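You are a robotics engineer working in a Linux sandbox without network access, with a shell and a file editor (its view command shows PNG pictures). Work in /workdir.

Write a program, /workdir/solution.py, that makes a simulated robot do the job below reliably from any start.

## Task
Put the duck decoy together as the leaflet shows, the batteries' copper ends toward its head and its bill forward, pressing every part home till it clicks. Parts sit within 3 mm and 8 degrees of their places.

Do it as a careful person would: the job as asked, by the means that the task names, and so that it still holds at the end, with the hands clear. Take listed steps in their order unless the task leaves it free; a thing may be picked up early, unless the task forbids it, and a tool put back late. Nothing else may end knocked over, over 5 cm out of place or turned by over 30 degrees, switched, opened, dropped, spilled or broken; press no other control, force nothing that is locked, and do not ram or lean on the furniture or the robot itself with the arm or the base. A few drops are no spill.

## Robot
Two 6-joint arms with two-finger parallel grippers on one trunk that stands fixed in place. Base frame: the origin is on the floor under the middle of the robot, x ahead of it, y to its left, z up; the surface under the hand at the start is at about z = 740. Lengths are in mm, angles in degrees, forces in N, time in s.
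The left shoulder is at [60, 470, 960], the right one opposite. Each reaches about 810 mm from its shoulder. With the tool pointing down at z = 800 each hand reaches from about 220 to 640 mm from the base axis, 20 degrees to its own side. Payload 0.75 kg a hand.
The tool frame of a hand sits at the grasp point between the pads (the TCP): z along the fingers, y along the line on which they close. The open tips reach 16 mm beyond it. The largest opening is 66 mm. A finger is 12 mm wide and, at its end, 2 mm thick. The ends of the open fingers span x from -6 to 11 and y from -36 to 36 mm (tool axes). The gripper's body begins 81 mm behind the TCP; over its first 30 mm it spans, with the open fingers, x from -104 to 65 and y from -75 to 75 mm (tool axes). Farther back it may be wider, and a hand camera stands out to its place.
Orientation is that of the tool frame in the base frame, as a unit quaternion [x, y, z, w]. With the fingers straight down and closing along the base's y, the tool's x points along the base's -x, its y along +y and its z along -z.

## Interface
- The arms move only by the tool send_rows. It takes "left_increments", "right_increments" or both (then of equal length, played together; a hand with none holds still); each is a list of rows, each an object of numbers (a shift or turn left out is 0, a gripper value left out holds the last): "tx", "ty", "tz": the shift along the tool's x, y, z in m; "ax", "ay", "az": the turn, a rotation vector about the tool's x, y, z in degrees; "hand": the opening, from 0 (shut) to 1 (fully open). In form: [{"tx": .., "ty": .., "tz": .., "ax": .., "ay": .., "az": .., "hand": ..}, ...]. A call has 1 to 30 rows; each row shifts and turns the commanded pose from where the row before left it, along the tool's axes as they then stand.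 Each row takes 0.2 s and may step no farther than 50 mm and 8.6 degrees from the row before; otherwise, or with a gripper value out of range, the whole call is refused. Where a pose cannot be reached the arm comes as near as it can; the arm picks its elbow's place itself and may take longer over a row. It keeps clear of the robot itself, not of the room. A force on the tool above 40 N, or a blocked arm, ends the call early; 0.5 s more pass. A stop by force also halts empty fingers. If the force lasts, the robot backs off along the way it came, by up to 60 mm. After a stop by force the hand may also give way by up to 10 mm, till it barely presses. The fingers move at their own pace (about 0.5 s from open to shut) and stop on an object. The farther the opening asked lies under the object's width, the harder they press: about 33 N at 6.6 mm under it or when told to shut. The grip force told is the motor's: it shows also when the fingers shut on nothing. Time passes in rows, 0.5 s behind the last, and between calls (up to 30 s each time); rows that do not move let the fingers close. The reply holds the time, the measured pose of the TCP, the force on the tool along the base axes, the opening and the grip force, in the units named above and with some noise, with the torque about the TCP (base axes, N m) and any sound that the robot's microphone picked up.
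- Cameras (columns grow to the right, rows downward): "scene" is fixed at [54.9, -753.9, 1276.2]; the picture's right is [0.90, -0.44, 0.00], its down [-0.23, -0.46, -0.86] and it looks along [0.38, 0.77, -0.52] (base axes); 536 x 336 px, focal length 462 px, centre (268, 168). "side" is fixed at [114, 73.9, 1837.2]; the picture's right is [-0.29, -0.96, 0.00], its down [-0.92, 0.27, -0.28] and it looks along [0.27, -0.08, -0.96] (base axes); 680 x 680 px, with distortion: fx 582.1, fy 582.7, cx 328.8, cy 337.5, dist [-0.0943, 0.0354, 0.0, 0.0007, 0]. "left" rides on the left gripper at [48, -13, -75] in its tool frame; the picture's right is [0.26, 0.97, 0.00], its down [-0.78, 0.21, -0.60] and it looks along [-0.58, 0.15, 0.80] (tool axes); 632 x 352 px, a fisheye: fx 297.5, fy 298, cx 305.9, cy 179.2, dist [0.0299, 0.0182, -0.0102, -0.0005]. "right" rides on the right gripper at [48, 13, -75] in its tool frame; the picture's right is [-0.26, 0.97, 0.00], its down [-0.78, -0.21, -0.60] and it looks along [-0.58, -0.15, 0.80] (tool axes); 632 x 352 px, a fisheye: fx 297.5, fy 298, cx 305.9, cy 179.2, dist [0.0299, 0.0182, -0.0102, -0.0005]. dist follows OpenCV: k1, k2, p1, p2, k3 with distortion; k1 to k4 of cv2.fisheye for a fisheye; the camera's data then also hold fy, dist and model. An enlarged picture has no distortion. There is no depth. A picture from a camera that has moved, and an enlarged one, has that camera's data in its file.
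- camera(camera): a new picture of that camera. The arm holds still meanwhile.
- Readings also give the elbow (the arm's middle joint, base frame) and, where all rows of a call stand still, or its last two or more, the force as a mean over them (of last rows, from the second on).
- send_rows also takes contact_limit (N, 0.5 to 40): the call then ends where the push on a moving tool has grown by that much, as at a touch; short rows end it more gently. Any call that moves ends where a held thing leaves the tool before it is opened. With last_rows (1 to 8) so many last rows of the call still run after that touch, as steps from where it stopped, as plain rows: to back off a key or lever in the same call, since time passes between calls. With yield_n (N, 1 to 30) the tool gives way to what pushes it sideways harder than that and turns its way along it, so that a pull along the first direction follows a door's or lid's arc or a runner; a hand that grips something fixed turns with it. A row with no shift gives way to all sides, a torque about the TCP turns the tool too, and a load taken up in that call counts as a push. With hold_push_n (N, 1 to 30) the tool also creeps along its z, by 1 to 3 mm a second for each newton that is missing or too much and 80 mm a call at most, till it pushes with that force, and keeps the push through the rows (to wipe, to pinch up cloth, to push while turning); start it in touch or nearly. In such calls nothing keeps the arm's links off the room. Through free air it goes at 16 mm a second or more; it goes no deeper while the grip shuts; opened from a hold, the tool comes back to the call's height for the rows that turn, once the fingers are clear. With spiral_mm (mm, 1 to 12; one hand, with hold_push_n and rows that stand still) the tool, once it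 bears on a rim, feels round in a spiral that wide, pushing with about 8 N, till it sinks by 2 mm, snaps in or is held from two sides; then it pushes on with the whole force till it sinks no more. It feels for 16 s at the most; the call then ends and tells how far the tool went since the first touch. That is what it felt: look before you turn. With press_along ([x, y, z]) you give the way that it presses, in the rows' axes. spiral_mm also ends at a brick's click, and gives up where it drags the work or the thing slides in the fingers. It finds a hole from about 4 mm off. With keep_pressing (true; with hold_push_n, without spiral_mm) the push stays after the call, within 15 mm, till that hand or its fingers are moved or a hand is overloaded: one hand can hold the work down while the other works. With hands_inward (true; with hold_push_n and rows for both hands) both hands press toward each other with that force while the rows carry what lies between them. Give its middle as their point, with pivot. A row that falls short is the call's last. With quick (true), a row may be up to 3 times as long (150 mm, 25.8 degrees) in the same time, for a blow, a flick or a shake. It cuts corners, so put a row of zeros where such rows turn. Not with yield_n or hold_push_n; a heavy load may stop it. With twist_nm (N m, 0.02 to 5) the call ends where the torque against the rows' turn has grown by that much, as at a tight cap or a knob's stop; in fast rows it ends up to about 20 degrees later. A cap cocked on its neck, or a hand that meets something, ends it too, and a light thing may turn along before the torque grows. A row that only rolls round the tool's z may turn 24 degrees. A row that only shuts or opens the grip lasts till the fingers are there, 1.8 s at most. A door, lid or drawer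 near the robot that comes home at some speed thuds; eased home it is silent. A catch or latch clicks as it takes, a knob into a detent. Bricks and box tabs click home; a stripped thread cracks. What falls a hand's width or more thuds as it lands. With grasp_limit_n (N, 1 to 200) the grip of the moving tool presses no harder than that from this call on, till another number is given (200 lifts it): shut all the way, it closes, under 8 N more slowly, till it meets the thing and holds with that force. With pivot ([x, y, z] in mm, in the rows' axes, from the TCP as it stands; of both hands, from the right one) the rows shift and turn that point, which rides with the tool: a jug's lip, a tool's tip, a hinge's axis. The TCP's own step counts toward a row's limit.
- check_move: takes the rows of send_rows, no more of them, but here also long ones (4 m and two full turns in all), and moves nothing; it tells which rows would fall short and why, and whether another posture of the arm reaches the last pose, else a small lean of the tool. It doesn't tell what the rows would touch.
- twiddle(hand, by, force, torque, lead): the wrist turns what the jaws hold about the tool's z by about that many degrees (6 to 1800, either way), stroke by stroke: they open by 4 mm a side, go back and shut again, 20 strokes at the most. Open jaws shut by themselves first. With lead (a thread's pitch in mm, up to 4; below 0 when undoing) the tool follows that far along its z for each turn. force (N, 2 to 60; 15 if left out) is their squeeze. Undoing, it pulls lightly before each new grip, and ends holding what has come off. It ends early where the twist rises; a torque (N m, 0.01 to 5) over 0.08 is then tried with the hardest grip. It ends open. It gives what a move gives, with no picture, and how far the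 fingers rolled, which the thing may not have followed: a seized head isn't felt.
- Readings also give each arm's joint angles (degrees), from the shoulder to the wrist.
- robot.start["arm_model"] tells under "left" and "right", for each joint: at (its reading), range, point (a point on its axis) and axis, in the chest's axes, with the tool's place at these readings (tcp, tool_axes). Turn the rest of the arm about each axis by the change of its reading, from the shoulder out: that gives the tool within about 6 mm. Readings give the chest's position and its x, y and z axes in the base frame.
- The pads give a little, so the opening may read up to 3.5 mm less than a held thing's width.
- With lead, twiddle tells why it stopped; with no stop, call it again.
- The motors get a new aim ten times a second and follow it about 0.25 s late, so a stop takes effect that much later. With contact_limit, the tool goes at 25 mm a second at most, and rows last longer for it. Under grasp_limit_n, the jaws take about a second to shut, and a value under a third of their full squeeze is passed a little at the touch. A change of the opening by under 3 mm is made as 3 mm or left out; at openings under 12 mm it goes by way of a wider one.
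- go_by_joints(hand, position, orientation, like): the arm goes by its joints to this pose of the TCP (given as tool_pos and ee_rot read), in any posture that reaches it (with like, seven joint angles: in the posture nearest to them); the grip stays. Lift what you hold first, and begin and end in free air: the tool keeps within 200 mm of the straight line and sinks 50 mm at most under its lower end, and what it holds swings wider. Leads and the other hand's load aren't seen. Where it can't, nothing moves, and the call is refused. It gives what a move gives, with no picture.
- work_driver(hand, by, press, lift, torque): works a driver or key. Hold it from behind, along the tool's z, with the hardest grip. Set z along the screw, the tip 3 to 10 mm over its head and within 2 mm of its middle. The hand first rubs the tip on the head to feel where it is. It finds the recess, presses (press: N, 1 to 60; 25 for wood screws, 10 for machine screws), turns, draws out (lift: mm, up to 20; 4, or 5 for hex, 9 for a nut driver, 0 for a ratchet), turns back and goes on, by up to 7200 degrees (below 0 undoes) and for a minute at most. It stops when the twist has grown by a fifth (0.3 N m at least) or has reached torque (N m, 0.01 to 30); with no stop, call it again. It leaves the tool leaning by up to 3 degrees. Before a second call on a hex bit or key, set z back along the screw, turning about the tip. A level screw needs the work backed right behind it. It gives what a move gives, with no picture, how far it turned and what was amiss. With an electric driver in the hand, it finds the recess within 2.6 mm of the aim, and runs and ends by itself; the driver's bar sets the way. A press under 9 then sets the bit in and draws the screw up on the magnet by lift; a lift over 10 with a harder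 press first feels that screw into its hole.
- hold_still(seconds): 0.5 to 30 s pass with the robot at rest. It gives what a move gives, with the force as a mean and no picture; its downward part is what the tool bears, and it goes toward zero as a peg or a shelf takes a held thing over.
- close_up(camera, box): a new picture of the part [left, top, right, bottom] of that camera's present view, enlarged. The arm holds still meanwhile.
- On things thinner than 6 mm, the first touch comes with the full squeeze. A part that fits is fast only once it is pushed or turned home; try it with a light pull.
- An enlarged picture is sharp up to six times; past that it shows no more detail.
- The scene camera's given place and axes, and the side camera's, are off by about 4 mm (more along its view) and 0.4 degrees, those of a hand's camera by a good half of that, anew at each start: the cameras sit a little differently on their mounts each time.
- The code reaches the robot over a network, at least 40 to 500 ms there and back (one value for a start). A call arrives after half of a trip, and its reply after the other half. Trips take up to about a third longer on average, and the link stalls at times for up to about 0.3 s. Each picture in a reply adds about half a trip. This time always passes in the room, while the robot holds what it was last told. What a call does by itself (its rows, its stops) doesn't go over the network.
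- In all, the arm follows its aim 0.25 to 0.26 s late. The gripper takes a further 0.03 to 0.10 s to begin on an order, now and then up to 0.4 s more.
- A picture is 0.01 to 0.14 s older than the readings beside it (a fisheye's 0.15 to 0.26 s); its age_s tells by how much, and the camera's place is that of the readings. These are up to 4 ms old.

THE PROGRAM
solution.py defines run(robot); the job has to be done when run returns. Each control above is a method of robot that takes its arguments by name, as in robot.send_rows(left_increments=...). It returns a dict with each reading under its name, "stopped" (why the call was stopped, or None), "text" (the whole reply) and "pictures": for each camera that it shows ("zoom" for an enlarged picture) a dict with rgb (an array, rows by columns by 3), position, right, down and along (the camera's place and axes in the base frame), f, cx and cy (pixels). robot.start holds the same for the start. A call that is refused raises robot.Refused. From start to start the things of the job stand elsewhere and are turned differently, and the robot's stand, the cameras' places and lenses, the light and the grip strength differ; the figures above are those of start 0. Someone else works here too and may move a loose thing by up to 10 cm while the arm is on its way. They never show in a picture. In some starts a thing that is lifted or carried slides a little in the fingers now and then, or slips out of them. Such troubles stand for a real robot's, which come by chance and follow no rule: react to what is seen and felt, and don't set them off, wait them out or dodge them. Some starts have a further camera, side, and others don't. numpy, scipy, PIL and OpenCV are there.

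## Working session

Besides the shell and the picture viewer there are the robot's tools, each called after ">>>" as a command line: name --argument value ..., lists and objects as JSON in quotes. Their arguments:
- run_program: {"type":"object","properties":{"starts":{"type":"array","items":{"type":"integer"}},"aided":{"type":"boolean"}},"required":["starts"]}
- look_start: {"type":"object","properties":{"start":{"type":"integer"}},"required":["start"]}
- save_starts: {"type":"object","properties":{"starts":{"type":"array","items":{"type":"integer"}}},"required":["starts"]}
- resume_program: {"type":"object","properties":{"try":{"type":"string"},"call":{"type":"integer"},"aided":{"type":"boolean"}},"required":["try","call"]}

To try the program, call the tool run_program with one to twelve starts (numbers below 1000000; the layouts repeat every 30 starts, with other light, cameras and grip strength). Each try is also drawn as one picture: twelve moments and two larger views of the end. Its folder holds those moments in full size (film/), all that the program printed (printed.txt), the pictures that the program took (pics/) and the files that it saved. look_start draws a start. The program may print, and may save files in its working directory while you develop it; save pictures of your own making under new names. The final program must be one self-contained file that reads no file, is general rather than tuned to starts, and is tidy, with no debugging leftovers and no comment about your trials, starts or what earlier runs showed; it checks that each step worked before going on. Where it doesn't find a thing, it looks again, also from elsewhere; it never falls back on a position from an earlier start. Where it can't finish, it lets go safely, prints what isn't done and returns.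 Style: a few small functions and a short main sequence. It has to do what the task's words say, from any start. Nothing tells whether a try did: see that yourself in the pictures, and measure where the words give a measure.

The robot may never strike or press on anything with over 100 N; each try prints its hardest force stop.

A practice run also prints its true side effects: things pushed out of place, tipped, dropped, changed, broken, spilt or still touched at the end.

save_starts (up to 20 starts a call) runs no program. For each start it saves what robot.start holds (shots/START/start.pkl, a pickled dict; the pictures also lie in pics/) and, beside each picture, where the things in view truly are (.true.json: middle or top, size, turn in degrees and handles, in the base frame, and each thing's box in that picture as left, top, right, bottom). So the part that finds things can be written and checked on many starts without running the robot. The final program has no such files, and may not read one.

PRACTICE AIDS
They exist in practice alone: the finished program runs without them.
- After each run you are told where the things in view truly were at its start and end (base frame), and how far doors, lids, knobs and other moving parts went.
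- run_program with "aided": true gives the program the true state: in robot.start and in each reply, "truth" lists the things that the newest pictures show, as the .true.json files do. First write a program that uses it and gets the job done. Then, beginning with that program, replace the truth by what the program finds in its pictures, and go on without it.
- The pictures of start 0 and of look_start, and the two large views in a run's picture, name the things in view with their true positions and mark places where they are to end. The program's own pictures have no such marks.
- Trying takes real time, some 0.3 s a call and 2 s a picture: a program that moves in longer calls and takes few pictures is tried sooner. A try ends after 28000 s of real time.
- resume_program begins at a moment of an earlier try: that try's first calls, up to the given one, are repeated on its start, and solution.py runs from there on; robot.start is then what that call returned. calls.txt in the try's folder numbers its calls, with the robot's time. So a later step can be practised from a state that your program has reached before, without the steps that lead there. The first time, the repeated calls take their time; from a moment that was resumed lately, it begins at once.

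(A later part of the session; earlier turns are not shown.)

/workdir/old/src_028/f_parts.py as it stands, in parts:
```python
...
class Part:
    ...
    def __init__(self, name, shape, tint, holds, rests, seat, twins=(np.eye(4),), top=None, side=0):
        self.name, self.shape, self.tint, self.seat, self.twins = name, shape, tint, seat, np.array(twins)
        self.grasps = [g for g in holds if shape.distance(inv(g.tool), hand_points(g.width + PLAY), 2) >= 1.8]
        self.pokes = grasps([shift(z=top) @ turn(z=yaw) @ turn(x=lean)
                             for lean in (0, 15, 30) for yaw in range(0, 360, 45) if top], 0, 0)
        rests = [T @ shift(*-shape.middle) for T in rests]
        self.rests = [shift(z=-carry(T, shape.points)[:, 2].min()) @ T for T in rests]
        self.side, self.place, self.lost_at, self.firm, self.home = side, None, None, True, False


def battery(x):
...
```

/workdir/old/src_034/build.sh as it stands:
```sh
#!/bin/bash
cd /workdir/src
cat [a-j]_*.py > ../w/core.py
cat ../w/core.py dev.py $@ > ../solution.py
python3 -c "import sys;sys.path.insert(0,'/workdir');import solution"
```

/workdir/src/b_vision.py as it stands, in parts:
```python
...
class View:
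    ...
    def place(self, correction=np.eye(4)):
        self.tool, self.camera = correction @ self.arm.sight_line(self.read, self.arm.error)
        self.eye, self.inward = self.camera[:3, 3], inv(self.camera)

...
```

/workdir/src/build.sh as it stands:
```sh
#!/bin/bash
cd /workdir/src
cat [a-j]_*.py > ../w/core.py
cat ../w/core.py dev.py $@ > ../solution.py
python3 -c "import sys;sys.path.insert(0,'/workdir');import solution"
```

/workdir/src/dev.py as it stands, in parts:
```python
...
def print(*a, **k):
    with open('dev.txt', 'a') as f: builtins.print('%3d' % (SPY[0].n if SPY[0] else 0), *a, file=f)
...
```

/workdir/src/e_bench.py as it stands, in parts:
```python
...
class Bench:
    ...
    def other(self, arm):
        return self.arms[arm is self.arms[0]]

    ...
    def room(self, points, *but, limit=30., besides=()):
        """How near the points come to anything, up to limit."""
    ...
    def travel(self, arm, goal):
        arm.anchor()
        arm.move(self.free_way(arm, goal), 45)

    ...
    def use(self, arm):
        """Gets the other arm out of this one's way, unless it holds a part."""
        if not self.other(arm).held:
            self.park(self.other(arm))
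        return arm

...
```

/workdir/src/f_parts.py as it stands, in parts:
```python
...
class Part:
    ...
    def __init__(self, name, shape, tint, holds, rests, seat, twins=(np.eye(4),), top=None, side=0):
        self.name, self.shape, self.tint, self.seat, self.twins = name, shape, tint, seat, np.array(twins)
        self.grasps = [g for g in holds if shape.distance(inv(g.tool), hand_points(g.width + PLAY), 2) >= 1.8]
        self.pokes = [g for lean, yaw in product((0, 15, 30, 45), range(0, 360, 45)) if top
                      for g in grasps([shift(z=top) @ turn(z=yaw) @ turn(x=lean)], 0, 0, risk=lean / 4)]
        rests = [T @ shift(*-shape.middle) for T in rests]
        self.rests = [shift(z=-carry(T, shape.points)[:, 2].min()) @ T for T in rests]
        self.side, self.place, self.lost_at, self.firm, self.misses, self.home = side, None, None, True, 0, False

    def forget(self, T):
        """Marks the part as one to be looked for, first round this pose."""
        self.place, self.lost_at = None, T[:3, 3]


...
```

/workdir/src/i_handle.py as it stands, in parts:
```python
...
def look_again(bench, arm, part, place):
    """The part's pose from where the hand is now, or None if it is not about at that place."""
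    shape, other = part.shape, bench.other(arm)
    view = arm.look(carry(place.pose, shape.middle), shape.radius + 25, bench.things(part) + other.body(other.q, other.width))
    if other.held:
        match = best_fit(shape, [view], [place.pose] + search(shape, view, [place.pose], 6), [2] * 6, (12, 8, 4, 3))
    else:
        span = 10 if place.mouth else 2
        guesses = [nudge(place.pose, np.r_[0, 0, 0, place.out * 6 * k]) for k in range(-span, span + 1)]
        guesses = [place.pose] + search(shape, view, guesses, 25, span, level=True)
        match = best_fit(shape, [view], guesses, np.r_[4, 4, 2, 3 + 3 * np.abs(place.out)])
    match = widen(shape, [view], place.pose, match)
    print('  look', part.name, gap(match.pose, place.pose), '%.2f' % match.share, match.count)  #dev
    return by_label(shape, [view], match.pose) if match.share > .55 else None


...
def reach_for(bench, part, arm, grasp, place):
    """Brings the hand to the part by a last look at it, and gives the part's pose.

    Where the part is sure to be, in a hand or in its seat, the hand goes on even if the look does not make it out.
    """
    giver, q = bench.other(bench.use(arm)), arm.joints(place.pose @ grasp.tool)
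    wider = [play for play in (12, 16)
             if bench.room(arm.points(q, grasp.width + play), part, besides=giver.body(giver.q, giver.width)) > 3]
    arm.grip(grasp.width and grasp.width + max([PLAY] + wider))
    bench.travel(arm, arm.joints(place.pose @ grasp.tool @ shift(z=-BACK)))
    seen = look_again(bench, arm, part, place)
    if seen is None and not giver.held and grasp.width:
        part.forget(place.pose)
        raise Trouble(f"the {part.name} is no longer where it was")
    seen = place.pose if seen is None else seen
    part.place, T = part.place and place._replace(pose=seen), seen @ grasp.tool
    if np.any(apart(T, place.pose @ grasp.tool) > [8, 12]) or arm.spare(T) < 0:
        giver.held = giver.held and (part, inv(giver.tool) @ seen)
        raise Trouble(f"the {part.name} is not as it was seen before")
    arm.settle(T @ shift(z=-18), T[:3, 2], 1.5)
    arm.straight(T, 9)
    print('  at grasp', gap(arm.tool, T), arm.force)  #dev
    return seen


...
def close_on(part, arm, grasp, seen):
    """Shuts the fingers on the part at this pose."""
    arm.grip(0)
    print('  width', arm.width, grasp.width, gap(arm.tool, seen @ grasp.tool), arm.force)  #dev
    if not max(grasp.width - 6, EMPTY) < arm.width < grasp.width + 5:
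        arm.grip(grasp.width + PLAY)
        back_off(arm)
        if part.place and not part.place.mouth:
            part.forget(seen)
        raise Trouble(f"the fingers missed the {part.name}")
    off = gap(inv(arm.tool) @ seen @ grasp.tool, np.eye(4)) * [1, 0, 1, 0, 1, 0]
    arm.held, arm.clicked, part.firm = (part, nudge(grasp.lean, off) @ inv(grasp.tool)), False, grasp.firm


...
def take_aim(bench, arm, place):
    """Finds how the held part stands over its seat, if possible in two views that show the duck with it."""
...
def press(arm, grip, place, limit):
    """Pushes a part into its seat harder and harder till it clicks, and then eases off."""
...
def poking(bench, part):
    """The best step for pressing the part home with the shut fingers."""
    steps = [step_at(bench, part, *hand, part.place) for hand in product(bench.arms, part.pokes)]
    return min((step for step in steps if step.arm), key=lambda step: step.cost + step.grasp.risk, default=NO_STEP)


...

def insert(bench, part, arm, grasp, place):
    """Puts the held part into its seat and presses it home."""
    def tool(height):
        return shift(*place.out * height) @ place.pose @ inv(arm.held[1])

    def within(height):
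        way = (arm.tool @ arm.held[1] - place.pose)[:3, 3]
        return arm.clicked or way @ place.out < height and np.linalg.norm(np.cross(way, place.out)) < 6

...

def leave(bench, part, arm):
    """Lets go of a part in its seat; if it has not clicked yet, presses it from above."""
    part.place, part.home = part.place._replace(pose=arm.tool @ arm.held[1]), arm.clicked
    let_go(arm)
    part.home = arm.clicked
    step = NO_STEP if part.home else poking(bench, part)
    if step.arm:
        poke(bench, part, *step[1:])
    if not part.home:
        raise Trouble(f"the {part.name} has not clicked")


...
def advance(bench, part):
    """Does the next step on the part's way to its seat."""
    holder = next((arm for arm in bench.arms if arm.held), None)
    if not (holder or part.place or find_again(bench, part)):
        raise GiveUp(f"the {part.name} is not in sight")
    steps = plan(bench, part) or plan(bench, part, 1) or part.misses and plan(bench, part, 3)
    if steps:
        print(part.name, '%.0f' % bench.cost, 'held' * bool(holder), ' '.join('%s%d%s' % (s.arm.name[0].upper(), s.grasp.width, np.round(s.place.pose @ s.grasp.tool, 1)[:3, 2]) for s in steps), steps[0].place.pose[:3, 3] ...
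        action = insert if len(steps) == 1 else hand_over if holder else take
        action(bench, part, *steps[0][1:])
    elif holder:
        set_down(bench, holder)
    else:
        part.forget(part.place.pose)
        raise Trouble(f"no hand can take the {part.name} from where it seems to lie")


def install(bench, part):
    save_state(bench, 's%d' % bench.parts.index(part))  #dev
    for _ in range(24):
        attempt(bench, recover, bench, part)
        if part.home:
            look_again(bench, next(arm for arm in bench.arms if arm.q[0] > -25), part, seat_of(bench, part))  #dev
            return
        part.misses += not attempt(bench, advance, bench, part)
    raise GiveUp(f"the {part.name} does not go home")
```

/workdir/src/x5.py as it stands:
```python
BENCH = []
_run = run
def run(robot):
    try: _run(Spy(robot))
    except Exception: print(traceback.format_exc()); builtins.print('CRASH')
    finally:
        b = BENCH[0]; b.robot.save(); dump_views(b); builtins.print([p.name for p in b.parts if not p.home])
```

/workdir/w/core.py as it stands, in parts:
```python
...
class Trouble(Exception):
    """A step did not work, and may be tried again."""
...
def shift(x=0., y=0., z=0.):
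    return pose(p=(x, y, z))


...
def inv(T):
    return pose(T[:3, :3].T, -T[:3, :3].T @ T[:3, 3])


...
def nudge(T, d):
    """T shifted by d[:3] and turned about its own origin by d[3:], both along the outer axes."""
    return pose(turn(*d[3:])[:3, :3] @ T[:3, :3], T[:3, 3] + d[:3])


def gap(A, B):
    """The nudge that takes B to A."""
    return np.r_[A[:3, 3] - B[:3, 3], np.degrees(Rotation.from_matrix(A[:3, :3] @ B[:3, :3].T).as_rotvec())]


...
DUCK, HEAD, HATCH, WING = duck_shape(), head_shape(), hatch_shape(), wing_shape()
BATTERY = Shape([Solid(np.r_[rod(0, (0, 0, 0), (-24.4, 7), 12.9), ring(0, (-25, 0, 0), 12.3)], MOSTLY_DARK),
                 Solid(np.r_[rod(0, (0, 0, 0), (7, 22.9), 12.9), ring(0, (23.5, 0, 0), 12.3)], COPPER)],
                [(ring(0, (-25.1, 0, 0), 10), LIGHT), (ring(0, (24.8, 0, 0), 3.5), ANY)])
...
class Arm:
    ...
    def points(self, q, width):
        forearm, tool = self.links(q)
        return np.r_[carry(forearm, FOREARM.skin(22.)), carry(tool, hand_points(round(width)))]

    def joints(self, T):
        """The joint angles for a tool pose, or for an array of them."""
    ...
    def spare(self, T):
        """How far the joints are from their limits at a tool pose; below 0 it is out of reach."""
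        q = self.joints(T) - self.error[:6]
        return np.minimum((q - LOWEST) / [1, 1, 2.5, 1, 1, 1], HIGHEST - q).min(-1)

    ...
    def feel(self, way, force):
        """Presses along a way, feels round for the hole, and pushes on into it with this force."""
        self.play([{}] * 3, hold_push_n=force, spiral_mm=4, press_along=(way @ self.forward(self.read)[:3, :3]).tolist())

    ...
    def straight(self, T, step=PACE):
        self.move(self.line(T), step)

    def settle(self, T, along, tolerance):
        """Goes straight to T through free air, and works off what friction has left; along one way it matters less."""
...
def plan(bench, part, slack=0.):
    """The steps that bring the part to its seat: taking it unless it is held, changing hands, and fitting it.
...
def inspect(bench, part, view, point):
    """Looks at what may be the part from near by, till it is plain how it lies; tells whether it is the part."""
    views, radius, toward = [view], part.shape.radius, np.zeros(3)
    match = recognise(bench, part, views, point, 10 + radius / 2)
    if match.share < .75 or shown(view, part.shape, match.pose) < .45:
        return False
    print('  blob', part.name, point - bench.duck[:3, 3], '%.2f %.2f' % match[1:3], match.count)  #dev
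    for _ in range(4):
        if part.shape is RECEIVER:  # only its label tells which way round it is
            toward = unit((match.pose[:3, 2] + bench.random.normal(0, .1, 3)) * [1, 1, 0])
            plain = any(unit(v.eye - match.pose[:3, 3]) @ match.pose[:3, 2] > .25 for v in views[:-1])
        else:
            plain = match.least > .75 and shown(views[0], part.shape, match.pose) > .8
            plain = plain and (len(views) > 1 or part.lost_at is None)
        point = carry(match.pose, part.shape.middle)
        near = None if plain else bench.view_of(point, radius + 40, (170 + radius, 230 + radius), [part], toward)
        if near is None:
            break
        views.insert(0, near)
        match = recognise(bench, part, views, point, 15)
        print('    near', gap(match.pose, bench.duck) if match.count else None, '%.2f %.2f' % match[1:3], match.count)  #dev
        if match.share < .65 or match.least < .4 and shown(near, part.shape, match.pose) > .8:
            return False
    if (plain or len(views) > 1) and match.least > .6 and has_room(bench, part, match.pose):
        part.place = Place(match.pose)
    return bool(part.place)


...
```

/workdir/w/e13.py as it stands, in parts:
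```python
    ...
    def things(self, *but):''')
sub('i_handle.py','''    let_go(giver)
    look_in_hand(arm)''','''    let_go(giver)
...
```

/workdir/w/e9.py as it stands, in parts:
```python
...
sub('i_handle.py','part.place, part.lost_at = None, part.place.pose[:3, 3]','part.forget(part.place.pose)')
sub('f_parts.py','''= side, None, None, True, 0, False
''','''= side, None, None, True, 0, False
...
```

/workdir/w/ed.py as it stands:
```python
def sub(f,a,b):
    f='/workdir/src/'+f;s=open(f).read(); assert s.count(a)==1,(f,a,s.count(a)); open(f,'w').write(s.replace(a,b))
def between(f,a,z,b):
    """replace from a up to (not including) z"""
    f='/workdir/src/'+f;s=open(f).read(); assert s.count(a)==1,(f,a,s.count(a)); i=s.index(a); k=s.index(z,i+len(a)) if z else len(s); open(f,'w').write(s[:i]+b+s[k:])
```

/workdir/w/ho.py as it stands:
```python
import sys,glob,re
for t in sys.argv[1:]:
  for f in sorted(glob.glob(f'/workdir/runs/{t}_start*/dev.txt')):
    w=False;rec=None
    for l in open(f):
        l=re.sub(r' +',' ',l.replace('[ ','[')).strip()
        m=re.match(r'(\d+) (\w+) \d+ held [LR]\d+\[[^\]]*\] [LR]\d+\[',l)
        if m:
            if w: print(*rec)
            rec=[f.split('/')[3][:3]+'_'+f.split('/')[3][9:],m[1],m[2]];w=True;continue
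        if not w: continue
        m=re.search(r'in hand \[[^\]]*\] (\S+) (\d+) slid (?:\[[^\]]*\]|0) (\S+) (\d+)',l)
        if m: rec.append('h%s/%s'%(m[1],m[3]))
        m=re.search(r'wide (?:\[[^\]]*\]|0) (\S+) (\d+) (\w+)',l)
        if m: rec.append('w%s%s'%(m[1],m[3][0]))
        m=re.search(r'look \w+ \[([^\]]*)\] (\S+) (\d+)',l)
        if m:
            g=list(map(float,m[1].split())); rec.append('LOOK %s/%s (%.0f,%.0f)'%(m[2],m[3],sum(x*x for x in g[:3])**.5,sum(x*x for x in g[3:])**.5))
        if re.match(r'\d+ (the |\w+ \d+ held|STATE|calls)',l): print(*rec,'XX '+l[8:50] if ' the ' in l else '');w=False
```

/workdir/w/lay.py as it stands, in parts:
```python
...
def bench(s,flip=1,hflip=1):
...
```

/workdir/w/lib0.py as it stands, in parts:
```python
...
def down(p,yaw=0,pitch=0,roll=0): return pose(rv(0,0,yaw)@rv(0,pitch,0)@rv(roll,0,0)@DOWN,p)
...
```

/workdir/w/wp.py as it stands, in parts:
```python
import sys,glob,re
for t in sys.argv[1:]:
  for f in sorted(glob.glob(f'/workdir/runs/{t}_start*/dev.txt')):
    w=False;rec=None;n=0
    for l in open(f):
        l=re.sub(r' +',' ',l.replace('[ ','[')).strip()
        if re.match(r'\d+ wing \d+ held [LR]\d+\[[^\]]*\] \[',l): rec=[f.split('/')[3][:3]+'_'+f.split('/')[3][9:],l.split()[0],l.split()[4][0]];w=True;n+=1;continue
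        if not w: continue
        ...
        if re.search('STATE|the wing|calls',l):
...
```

```bash
cd /workdir/w; export OMP_NUM_THREADS=1 OPENBLAS_NUM_THREADS=1; cat ed.py; cp -r ../src ../old/src_035; cat > e14.py <<'E'
from ed import *
F='i_handle.py'
between(F,'def insert(bench','def leave(bench','''def over(arm, place, height):
    """The tool's pose with the held part so far out of its seat."""
    return shift(*place.out * height) @ place.pose @ inv(arm.held[1])


def short_of(arm, place):
    """How far the held part is out of its seat; endlessly far if it has gone past it on a side."""
    way = (arm.tool @ arm.held[1] - place.pose)[:3, 3]
    return way @ place.out if np.linalg.norm(np.cross(way, place.out)) < 4 + place.mouth / 3 else np.inf


def sink(arm, place):
    """Lowers the held part into its seat, feeling for it if it catches; tells whether it is past the mouth."""
    def inside():
        return arm.clicked or short_of(arm, place) < place.mouth - 3.5

    for depth in np.linspace(place.mouth - 6, -2.5, place.mouth // 6 + 1):
        arm.straight(over(arm, place, depth), 5)
        print('  in %.0f' % depth, gap(arm.tool, over(arm, place, depth)), 'F', arm.force, arm.width, arm.clicked)  #dev
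        if arm.clicked or not inside():
            break
    for _ in range(0 if arm.held[0].shape is BATTERY else 2):  # a battery would tip
        if short_of(arm, place) < place.mouth + 3 and not inside():
            arm.feel(-place.out, 8)
            print('  felt', gap(arm.tool, over(arm, place, 0)), 'F', arm.force, arm.width, arm.clicked)  #dev
    return inside()


def thread(arm, place):
    """Feels a hub all the way onto its peg, where it would jam if just pushed; tells whether it is on."""
    for count in range(4):
        if count:
            arm.straight(over(arm, place, short_of(arm, place)), 5)
        arm.feel(-place.out, 8)
        print('  felt', gap(arm.tool, over(arm, place, 0)), 'F', arm.force, arm.width, arm.clicked)  #dev
        if arm.clicked or not 2.5 < short_of(arm, place) < place.clear:
            break
    return arm.clicked or abs(short_of(arm, place)) < 6


def insert(bench, part, arm, grasp, place):
    """Puts the held part into its seat and presses it home."""
    bench.travel(bench.use(arm), arm.joints(over(arm, place, place.clear)))
    take_aim(bench, arm, place)
    seated = over(arm, place, 0)
    if arm.spare(seated) < 0 or bench.room(arm.points(arm.joints(seated), arm.width)) < -1.5:
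        raise Trouble(f"the {part.name} has slid in the fingers")
    arm.settle(over(arm, place, place.mouth + 4), place.out, 1.)
    print('  above', gap(arm.tool, over(arm, place, place.mouth + 4)), 'F', arm.force)  #dev
    part.place = place
    if (thread if part.shape is WING else sink)(arm, place) and not arm.clicked:
        press(arm, arm.held[1], place, 20 if poking(bench, part).arm else 44 if part.pokes else 32)
        slide = max(-short_of(arm, place), 0)
        arm.held = part, inv(arm.tool) @ shift(*place.out * slide) @ arm.tool @ arm.held[1]
    if not (arm.clicked or part.pokes and short_of(arm, place) < min(place.mouth - 3.5, 9)):
        raise Trouble(f"the {part.name} caught on its way in")
    leave(bench, part, arm)


''')
sub(F,'''    if seen is None and not giver.held and grasp.width:
        part.forget(place.pose)
        raise Trouble(f"the {part.name} is no longer where it was")
''','''    if seen is None and grasp.width:
        if part.place:
            part.forget(place.pose)
        raise Trouble(f"the {part.name} is not where it should be")
''')
sub(F,'''    Where the part is sure to be, in a hand or in its seat, the hand goes on even if the look does not make it out.
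''','''    Shut fingers, which come to press on a part in its seat, go on even if the look does not make it out.
''')
sub(F,"if match.share > .55 else None","if match.share > (.5 if other.held else .55) else None")
sub(F,"    arm.held, arm.clicked, part.firm = (part, nudge(grasp.lean, off) @ inv(grasp.tool)), False, grasp.firm\n",
"    arm.held, arm.clicked = (part, nudge(grasp.lean, off) @ inv(grasp.tool)), False\n    part.firm, part.misses_at_grasp = grasp.firm, part.misses\n")
sub(F,"    steps = plan(bench, part) or plan(bench, part, 1) or part.misses and plan(bench, part, 3)\n",
"""    hopeless = holder and part.misses > part.misses_at_grasp + 3
    steps = not hopeless and (plan(bench, part) or plan(bench, part, 1) or part.misses and plan(bench, part, 3))
""")
sub(F,'''"""Does the next step on the part's way to its seat."""''','''"""Does the next step on the part's way to its seat; if the present grasp leads nowhere, lays the part down."""''')
sub(F,"for _ in range(24):","for _ in range(40):")
sub('f_parts.py',"        self.side, self.place, self.lost_at, self.firm, self.misses, self.home = side, None, None, True, 0, False\n",
"        self.side, self.place, self.lost_at, self.firm, self.home = side, None, None, True, False\n        self.misses = self.misses_at_grasp = 0\n")
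E
python3 e14.py; cd ../src; ./build.sh x5.py; grep -n "within" i_handle.py
```

```text
def sub(f,a,b):
    f='/workdir/src/'+f;s=open(f).read(); assert s.count(a)==1,(f,a,s.count(a)); open(f,'w').write(s.replace(a,b))
def between(f,a,z,b):
    """replace from a up to (not including) z"""
    f='/workdir/src/'+f;s=open(f).read(); assert s.count(a)==1,(f,a,s.count(a)); i=s.index(a); k=s.index(z,i+len(a)) if z else len(s); open(f,'w').write(s[:i]+b+s[k:])
```

```bash
cd /workdir/w; export OMP_NUM_THREADS=1 OPENBLAS_NUM_THREADS=1; cat > e15.py <<'E'
from ed import *
F='i_handle.py'
sub(F,"def short_of(arm, place):","def short_of(arm, place, aside=6):")
sub(F,"< 4 + place.mouth / 3 else np.inf","< aside else np.inf")
between(F,"    for count in range(4):\n        if count:","def insert(bench",'''    for _ in range(4):
        arm.feel(-place.out, 8)
        print('  felt', gap(arm.tool, over(arm, place, 0)), 'F', arm.force, arm.width, arm.clicked)  #dev
        height = short_of(arm, place, 10)
        if arm.clicked or not 2.5 < height < place.clear:
            break
        arm.straight(over(arm, place, height), 5)
    return arm.clicked or abs(height) < 6


''')
sub(F,"slide = max(-short_of(arm, place), 0)","slide = max(-short_of(arm, place, np.inf), 0)")
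E
python3 e15.py; cd ../src; ./build.sh x5.py
```

```text
(no output)
```

>>> run_program --starts '[62,65,66,68,69,70,71,73]'

```text
start 62: the program ran to its end; ended at 1107 s after 532 calls; force stops 0; side effects: none; picture: runs/036_start62/film.png
truly, at the start (base frame, mm): decoy battery middle [396.0, -138.0, 753.0], turned 115.0 degrees; decoy battery middle [279.0, 31.0, 753.0], turned -111.0 degrees; remote receiver middle [398.0, 250.0, 747.0], turned 11.0 degrees; battery hatch middle [643.0, 450.0, 752.0], turned 13.0 degrees; duck head middle [566.0, -150.0, 765.0], turned -95.0 degrees; decoy wing middle [316.0, 340.0, 759.0], turned 0.0 degrees; decoy wing middle [316.0, -150.0, 759.0], turned 180.0 degrees; duck decoy leaflet middle [722.0, 109.0, 873.0], turned -91.0 degrees
truly, at the end (base frame, mm): decoy battery middle [411.0, 95.0, 849.0], turned 0.0 degrees; decoy battery middle [463.0, 95.0, 849.0], turned 0.0 degrees; remote receiver middle [366.0, 95.0, 844.0], turned 0.0 degrees; battery hatch middle [423.0, 95.0, 873.0], turned 0.0 degrees; duck head middle [553.0, 96.0, 893.0], turned 0.0 degrees; decoy wing middle [460.0, 277.0, 824.0], turned 0.0 degrees; decoy wing middle [460.0, -87.0, 824.0], turned 0.0 degrees; brown fuse middle [323.0, -515.0, 762.0], turned 0.0 degrees; yellow fuse middle [363.0, -515.0, 762.0], turned 0.0 degrees; green fuse middle [403.0, -515.0, 762.0], turned 0.0 degrees; orange fuse middle [443.0, -515.0, 762.0], turned 0.0 degrees; scrap tray middle [423.0, 733.0, 755.0], turned -90.0 degrees; red fuse middle [483.0, -515.0, 762.0], turned 0.0 degrees; white fuse middle [523.0, -515.0, 762.0], turned 0.0 degrees; fuse block lid middle [550.0, -720.0, 767.0], turned -90.0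 degrees; blue fuse middle [563.0, -515.0, 762.0], turned 0.0 degrees
[]

start 65: the program ran to its end; ended at 961 s after 452 calls; force stops 0; side effects: none; picture: runs/036_start65/film.png
truly, at the start (base frame, mm): decoy battery middle [366.0, -272.0, 753.0], turned 149.0 degrees; decoy battery middle [543.0, -347.0, 757.0], turned 135.0 degrees; remote receiver middle [440.0, 57.0, 747.0], turned 54.0 degrees; battery hatch middle [517.0, 312.0, 752.0], turned 8.0 degrees; duck head middle [383.0, -407.0, 759.0], turned 102.0 degrees; decoy wing middle [266.0, 190.0, 759.0], turned 0.0 degrees; decoy wing middle [266.0, -300.0, 759.0], turned 180.0 degrees; scrap tray middle [373.0, 583.0, 755.0], turned -90.0 degrees; green fuse middle [353.0, -665.0, 762.0], turned 0.0 degrees; orange fuse middle [393.0, -665.0, 762.0], turned 0.0 degrees; yellow fuse middle [313.0, -665.0, 762.0], turned 0.0 degrees; red fuse middle [433.0, -665.0, 762.0], turned 0.0 degrees; chipped propeller middle [638.0, 515.0, 757.0], turned -90.0 degrees; brown fuse middle [273.0, -665.0, 762.0], turned 0.0 degrees; white fuse middle [473.0, -665.0, 762.0], turned 0.0 degrees; blue fuse middle [513.0, -665.0, 762.0], turned 0.0 degrees
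truly, at the end (base frame, mm): decoy battery middle [413.0, -55.0, 849.0], turned -1.0 degrees; decoy battery middle [361.0, -55.0, 849.0], turned 1.0 degrees; remote receiver middle [316.0, -55.0, 844.0], turned -180.0 degrees; battery hatch middle [373.0, -55.0, 873.0], turned 180.0 degrees; duck head middle [503.0, -57.0, 893.0], turned 0.0 degrees; decoy wing middle [410.0, 127.0, 824.0], turned 0.0 degrees; decoy wing middle [410.0, -237.0, 824.0], turned 0.0 degrees; brown fuse middle [273.0, -665.0, 762.0], turned 0.0 degrees; yellow fuse middle [313.0, -665.0, 762.0], turned 0.0 degrees; green fuse middle [353.0, -665.0, 762.0], turned 0.0 degrees; orange fuse middle [393.0, -665.0, 762.0], turned 0.0 degrees; scrap tray middle [373.0, 583.0, 755.0], turned -90.0 degrees; red fuse middle [433.0, -665.0, 762.0], turned 0.0 degrees; blue fuse middle [513.0, -665.0, 762.0], turned 0.0 degrees
[]

start 66: the program ran to its end; ended at 1302 s after 537 calls; force stops 0; side effects: none; picture: runs/036_start66/film.png
truly, at the start (base frame, mm): decoy battery middle [480.0, -230.0, 753.0], turned -135.0 degrees; decoy battery middle [407.0, -306.0, 753.0], turned 170.0 degrees; remote receiver middle [506.0, 205.0, 747.0], turned -143.0 degrees; battery hatch middle [480.0, 323.0, 752.0], turned -116.0 degrees; duck head middle [473.0, -66.0, 759.0], turned -29.0 degrees; decoy wing middle [316.0, 340.0, 759.0], turned 0.0 degrees; decoy wing middle [316.0, -150.0, 759.0], turned 180.0 degrees; duck decoy leaflet middle [698.0, 164.0, 873.0], turned -89.0 degrees
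truly, at the end (base frame, mm): decoy battery middle [411.0, 95.0, 849.0], turned -1.0 degrees; decoy battery middle [463.0, 95.0, 849.0], turned 0.0 degrees; remote receiver middle [366.0, 95.0, 844.0], turned 0.0 degrees; battery hatch middle [423.0, 95.0, 873.0], turned 180.0 degrees; duck head middle [554.0, 95.0, 892.0], turned -1.0 degrees; decoy wing middle [460.0, 277.0, 824.0], turned 0.0 degrees; decoy wing middle [460.0, -87.0, 824.0], turned 0.0 degrees; brown fuse middle [323.0, -515.0, 762.0], turned 0.0 degrees; yellow fuse middle [363.0, -515.0, 762.0], turned 0.0 degrees; green fuse middle [403.0, -515.0, 762.0], turned 0.0 degrees; orange fuse middle [443.0, -515.0, 762.0], turned 0.0 degrees; red fuse middle [483.0, -515.0, 762.0], turned 0.0 degrees; scrap tray middle [423.0, 733.0, 755.0], turned -90.0 degrees; white fuse middle [523.0, -515.0, 762.0], turned 0.0 degrees; fuse block lid middle [550.0, -720.0, 767.0], turned -90.0 degrees; blue fuse middle [563.0, -515.0, 762.0], turned 0.0 degrees
[]

start 68: the program ran to its end; ended at 881 s after 428 calls; force stops 0; side effects: none; picture: runs/036_start68/film.png
truly, at the start (base frame, mm): decoy battery middle [321.0, -146.0, 753.0], turned -23.0 degrees; decoy battery middle [434.0, -357.0, 753.0], turned -53.0 degrees; remote receiver middle [481.0, 183.0, 747.0], turned 179.0 degrees; battery hatch middle [521.0, 309.0, 752.0], turned -11.0 degrees; duck head middle [533.0, 74.0, 759.0], turned -156.0 degrees; decoy wing middle [316.0, 190.0, 759.0], turned 0.0 degrees; decoy wing middle [316.0, -300.0, 759.0], turned 180.0 degrees; duck decoy leaflet middle [727.0, -55.0, 873.0], turned -90.0 degrees
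truly, at the end (base frame, mm): decoy battery middle [411.0, -55.0, 849.0], turned 0.0 degrees; decoy battery middle [463.0, -55.0, 849.0], turned 0.0 degrees; remote receiver middle [366.0, -55.0, 844.0], turned 180.0 degrees; battery hatch middle [423.0, -55.0, 873.0], turned -180.0 degrees; duck head middle [554.0, -57.0, 892.0], turned -2.0 degrees; decoy wing middle [460.0, 127.0, 824.0], turned 0.0 degrees; decoy wing middle [460.0, -237.0, 824.0], turned 0.0 degrees; brown fuse middle [323.0, -665.0, 762.0], turned 0.0 degrees; yellow fuse middle [363.0, -665.0, 762.0], turned 0.0 degrees; green fuse middle [403.0, -665.0, 762.0], turned 0.0 degrees; orange fuse middle [443.0, -665.0, 762.0], turned 0.0 degrees; scrap tray middle [423.0, 583.0, 755.0], turned -90.0 degrees; red fuse middle [483.0, -665.0, 762.0], turned 0.0 degrees; white fuse middle [523.0, -665.0, 762.0], turned 0.0 degrees; blue fuse middle [563.0, -665.0, 762.0], turned 0.0 degrees
[]

start 69: the program ran to its end; ended at 1206 s after 527 calls; force stops 0; side effects: none; picture: runs/036_start69/film.png
truly, at the start (base frame, mm): decoy battery middle [466.0, -182.0, 753.0], turned -156.0 degrees; decoy battery middle [676.0, -298.0, 753.0], turned -57.0 degrees; remote receiver middle [647.0, 350.0, 747.0], turned 177.0 degrees; battery hatch middle [510.0, 268.0, 752.0], turned 4.0 degrees; duck head middle [456.0, -46.0, 759.0], turned -36.0 degrees; decoy wing middle [316.0, 340.0, 759.0], turned 0.0 degrees; decoy wing middle [316.0, -150.0, 759.0], turned 180.0 degrees
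truly, at the end (base frame, mm): decoy battery middle [463.0, 95.0, 849.0], turned 0.0 degrees; decoy battery middle [411.0, 95.0, 849.0], turned 0.0 degrees; remote receiver middle [366.0, 95.0, 844.0], turned 0.0 degrees; battery hatch middle [423.0, 95.0, 873.0], turned 0.0 degrees; duck head middle [554.0, 96.0, 892.0], turned 0.0 degrees; decoy wing middle [460.0, 277.0, 824.0], turned 0.0 degrees; decoy wing middle [460.0, -87.0, 824.0], turned 0.0 degrees; brown fuse middle [323.0, -515.0, 762.0], turned 0.0 degrees; yellow fuse middle [363.0, -515.0, 762.0], turned 0.0 degrees; green fuse middle [403.0, -515.0, 762.0], turned 0.0 degrees; orange fuse middle [443.0, -515.0, 762.0], turned 0.0 degrees; scrap tray middle [423.0, 733.0, 755.0], turned -90.0 degrees; red fuse middle [483.0, -515.0, 762.0], turned 0.0 degrees; white fuse middle [523.0, -515.0, 762.0], turned 0.0 degrees; fuse block lid middle [550.0, -720.0, 767.0], turned -90.0 degrees
[]

start 70: the program ran to its end; ended at 1495 s after 623 calls; force stops 0; side effects: none; picture: runs/036_start70/film.png
truly, at the start (base frame, mm): decoy battery middle [689.0, -205.0, 753.0], turned -32.0 degrees; decoy battery middle [432.0, -180.0, 753.0], turned -60.0 degrees; remote receiver middle [454.0, 217.0, 747.0], turned 111.0 degrees; battery hatch middle [480.0, 395.0, 752.0], turned -34.0 degrees; duck head middle [440.0, -69.0, 759.0], turned 89.0 degrees; decoy wing middle [316.0, 340.0, 759.0], turned 0.0 degrees; decoy wing middle [316.0, -150.0, 759.0], turned 180.0 degrees; duck decoy leaflet middle [696.0, 85.0, 873.0], turned -82.0 degrees
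truly, at the end (base frame, mm): decoy battery middle [411.0, 95.0, 849.0], turned 0.0 degrees; decoy battery middle [463.0, 95.0, 849.0], turned -1.0 degrees; remote receiver middle [366.0, 95.0, 844.0], turned 1.0 degrees; battery hatch middle [423.0, 95.0, 873.0], turned 180.0 degrees; duck head middle [554.0, 95.0, 892.0], turned 0.0 degrees; decoy wing middle [460.0, 277.0, 824.0], turned 0.0 degrees; decoy wing middle [460.0, -87.0, 824.0], turned 0.0 degrees; brown fuse middle [323.0, -515.0, 762.0], turned 0.0 degrees; yellow fuse middle [363.0, -515.0, 762.0], turned 0.0 degrees; green fuse middle [403.0, -515.0, 762.0], turned 0.0 degrees; orange fuse middle [443.0, -515.0, 762.0], turned 0.0 degrees; scrap tray middle [423.0, 733.0, 755.0], turned -90.0 degrees; red fuse middle [483.0, -515.0, 762.0], turned 0.0 degrees; white fuse middle [523.0, -515.0, 762.0], turned 0.0 degrees; fuse block lid middle [550.0, -720.0, 767.0], turned -90.0 degrees
[]

start 71: the program ran to its end; ended at 982 s after 467 calls; force stops 0; side effects: none; picture: runs/036_start71/film.png
truly, at the start (base frame, mm): decoy battery middle [588.0, -109.0, 753.0], turned -115.0 degrees; decoy battery middle [418.0, -200.0, 753.0], turned 119.0 degrees; remote receiver middle [466.0, 261.0, 747.0], turned 160.0 degrees; battery hatch middle [398.0, 491.0, 752.0], turned 80.0 degrees; duck head middle [426.0, -74.0, 759.0], turned -134.0 degrees; decoy wing middle [266.0, 390.0, 759.0], turned 0.0 degrees; decoy wing middle [266.0, -100.0, 759.0], turned 180.0 degrees; duck decoy leaflet middle [642.0, 184.0, 873.0], turned -86.0 degrees; green fuse middle [353.0, -465.0, 762.0], turned 0.0 degrees; yellow fuse middle [313.0, -465.0, 762.0], turned 0.0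 degrees; orange fuse middle [393.0, -465.0, 762.0], turned 0.0 degrees; brown fuse middle [273.0, -465.0, 762.0], turned 0.0 degrees; red fuse middle [433.0, -465.0, 762.0], turned 0.0 degrees
truly, at the end (base frame, mm): decoy battery middle [361.0, 145.0, 849.0], turned 0.0 degrees; decoy battery middle [413.0, 145.0, 849.0], turned 0.0 degrees; remote receiver middle [316.0, 145.0, 844.0], turned -1.0 degrees; battery hatch middle [373.0, 145.0, 873.0], turned 0.0 degrees; duck head middle [505.0, 147.0, 891.0], turned 0.0 degrees; decoy wing middle [410.0, 327.0, 824.0], turned 0.0 degrees; decoy wing middle [410.0, -37.0, 824.0], turned 0.0 degrees; brown fuse middle [273.0, -465.0, 762.0], turned 0.0 degrees; yellow fuse middle [313.0, -465.0, 762.0], turned 0.0 degrees; green fuse middle [353.0, -465.0, 762.0], turned 0.0 degrees; orange fuse middle [393.0, -465.0, 762.0], turned 0.0 degrees; red fuse middle [433.0, -465.0, 762.0], turned 0.0 degrees; scrap tray middle [373.0, 783.0, 755.0], turned -90.0 degrees; fuse block lid middle [500.0, -670.0, 767.0], turned -90.0 degrees; white fuse middle [473.0, -465.0, 762.0], turned 0.0 degrees; blue fuse middle [513.0, -465.0, 762.0], turned 0.0 degrees
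[]

start 73: the program ran to its end; ended at 1440 s after 604 calls; force stops 0; side effects: none; picture: runs/036_start73/film.png
truly, at the start (base frame, mm): decoy battery middle [327.0, 24.0, 753.0], turned -70.0 degrees; decoy battery middle [446.0, -292.0, 753.0], turned -96.0 degrees; remote receiver middle [398.0, 261.0, 747.0], turned -145.0 degrees; battery hatch middle [588.0, 428.0, 752.0], turned 62.0 degrees; duck head middle [485.0, -88.0, 759.0], turned -39.0 degrees; decoy wing middle [316.0, 340.0, 759.0], turned 0.0 degrees; decoy wing middle [316.0, -150.0, 759.0], turned 180.0 degrees; brown fuse middle [323.0, -515.0, 762.0], turned 0.0 degrees; yellow fuse middle [363.0, -515.0, 762.0], turned 0.0 degrees; green fuse middle [403.0, -515.0, 762.0], turned 0.0 degrees
truly, at the end (base frame, mm): decoy battery middle [463.0, 95.0, 849.0], turned 1.0 degrees; decoy battery middle [411.0, 95.0, 849.0], turned 0.0 degrees; remote receiver middle [366.0, 95.0, 844.0], turned -1.0 degrees; battery hatch middle [423.0, 95.0, 873.0], turned 0.0 degrees; duck head middle [553.0, 95.0, 893.0], turned -1.0 degrees; decoy wing middle [460.0, 277.0, 824.0], turned 0.0 degrees; decoy wing middle [460.0, -87.0, 824.0], turned 0.0 degrees; brown fuse middle [323.0, -515.0, 762.0], turned 0.0 degrees; yellow fuse middle [363.0, -515.0, 762.0], turned 0.0 degrees; green fuse middle [403.0, -515.0, 762.0], turned 0.0 degrees; orange fuse middle [443.0, -515.0, 762.0], turned 0.0 degrees; scrap tray middle [423.0, 733.0, 755.0], turned -90.0 degrees; red fuse middle [483.0, -515.0, 762.0], turned 0.0 degrees; white fuse middle [523.0, -515.0, 762.0], turned 0.0 degrees; fuse block lid middle [550.0, -720.0, 767.0], turned -90.0 degrees; blue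 fuse middle [563.0, -515.0, 762.0], turned 0.0 degrees
[]
```

```bash
cd /workdir; export OMP_NUM_THREADS=1 OPENBLAS_NUM_THREADS=1; python3 w/sm.py 036 | cut -c1-900; python3 w/wp.py 036; python3 w/ho.py 036 | grep XX
```

```text
036_start62  | s0:94 TR26 HL26 I snap>8  | s1:146 TR50 HL26 I snap>8  | s2:203 TL26 HR25 HL26 I snap>14  | s3:277 TL12 I [306 hatch caught on its way in] I poke snap>14  | s4:341 TR15 HL35 [362 head is not as it was seen before] HL35 I poke snap>38  | s5:422 TL15 I snap>44 f  | s6:450 TR15 HL4 HR15 I f f snap>14  | calls 532 real 1147 s robot 1106.7
036_start65  | s0:100 TR26 I snap>  | s1:133 TR26 I snap>8  | s2:166 TL25 HR26 I snap>14  | s3:217 TL47 I snap>14  | s4:252 TR15 HL35 I poke snap>20  | s5:326 TL15 I f f [357 wing caught on its way in] I snap>26 f  | s6:376 TR15 HL4 HR15 I f snap>  | calls 452 real 1027 s robot 961.3
036_start66  | s0:89 TR50 HL26 I snap>8  | s1:144 TR50 HL26 I snap>14  | s2:199 TL26 HR14 HL26 I poke snap>8  | s3:284 TL47 I poke snap>14  | s4:327 TR15 HL35 I poke snap>38  | s5:401 TL15 I f f f snap>20  | s6:444 TR15 HL4 HR15 I f [515 wing caught on its way in] I snap>26 f  | calls 537 real 1274 s robot 1302.2
036_start68  | s0:89 TR26 I snap>  | s1:121 TR26 I poke snap>8  | s2:167 TL25 HR26 I snap>14  | s3:220 TL47 I snap>14  | s4:258 TL35 I poke snap>20  | s5:308 TL15 I f snap>26 f  | s6:346 TR15 HL4 [370 wing is not as it was seen before] HL4 HR15 I snap> f  | calls 428 real 924 s robot 881.3
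036_start69  | s0:123 TR50 HL26 I snap> pop None 169 poke snap>  | s1:183 TR50 HL26 I [227 battery caught on its way in] I snap>8  | s2:252 TL26 HR25 HL26 I snap>14  | s3:326 TL47 I f f poke snap>20  | s4:373 TL35 I poke snap>26  | s5:420 TL15 I snap>32 f  | s6:448 TR15 HL4 HR15 I f snap> f  | calls 527 real 1257 s robot 1205.7
036_start70  | s0:135 TR50 HL26 I snap> pop None 183 poke snap>8  | s1:197 TR50 HL26 I snap>8  | s2:252 TL26 HR25 HL26 I snap>14  | s3:320 TL47 I poke snap>20  | s4:367 TR35 HL41 I f poke snap>32  | s5:448 TL15 I f [471 wing caught on its way in] I f f snap>14  | s6:497 TR15 HL4 HR15 I f [565 wing caught on its way in] I f [582 wing caught on its way in] I f [601 wing caught on its way in] I snap>20 f  | calls 623 real 1502 s robot 1495.1
036_start71  | s0:89 TR50 HL26 I snap>8  | s1:145 TR26 HL26 I snap>14  | s2:202 TL26 HR14 HL26 I snap>20 f  | s3:267 TL47 I poke snap>14  | s4:312 TL35 I poke snap>20  | s5:360 TL15 I f f snap>8  | s6:393 TL15 HR4 HL15 I f snap>8  | calls 467 real 1102 s robot 981.6
036_start73  | s0:94 TR26 HL26 I snap>8  | s1:150 TR50 [157 battery is not where it should be] V161 TR50 HL26 I snap>14  | s2:215 TL26 HR25 HL26 I snap>14  | s3:290 TL47 [299 left arm : held thing left tool; comma] V306 TL12 I poke snap>14  | s4:352 TR35 HL41 [367 right arm : held thing left tool; comm] V374 TR35 HL15 HR35 I poke snap>26  | s5:469 TL15 I f snap>32  | s6:506 TR15 HL4 HR15 I f [574 wing caught on its way in] I f f snap>20  | calls 604 real 1425 s robot 1440.0
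036_62 435 L 
036_62 500 R 8:1.4/-11.9 14:1.6/-18.4 20:2.7/-21.2* 
036_65 340 L XX
036_65 359 L 
036_65 428 R 8:1.1/-18.* 
036_66 414 L 8:1.1/7.2 14:1.1/12.5 20:-0./10.9 26:-2.5/18.2* 
036_66 497 R XX
036_66 517 R 
036_68 322 L 
036_68 408 R 
036_69 433 L 
036_69 496 R 
036_70 460 L XX
036_70 473 L 8:-0.1/12.2 14:-0.3/14.8 20:-2.1/21.8* 
036_70 547 R XX
036_71 373 L 8:-3.4/20.7 14:-4.2/26.3* 
036_71 443 L 8:0.3/-9.9 14:1.5/-17.7* 
036_73 480 L 8:1./18.4* 
036_73 554 R XX
036_73 576 R 8:1.2/-8.8 14:2.4/-15.3 20:4.1/-21.7 26:5.5/-29.1* 
036_62 355 head h0.48/0.50 w0.84F w0.79T LOOK 0.79/257 (14,18) XX head is not as it was seen before
036_68 362 wing h0.82/0.82 w0.85T LOOK 0.85/222 (16,15) XX wing is not as it was seen before
036_73 365 head XX right arm was stopped: stopped in row 4 (r
```

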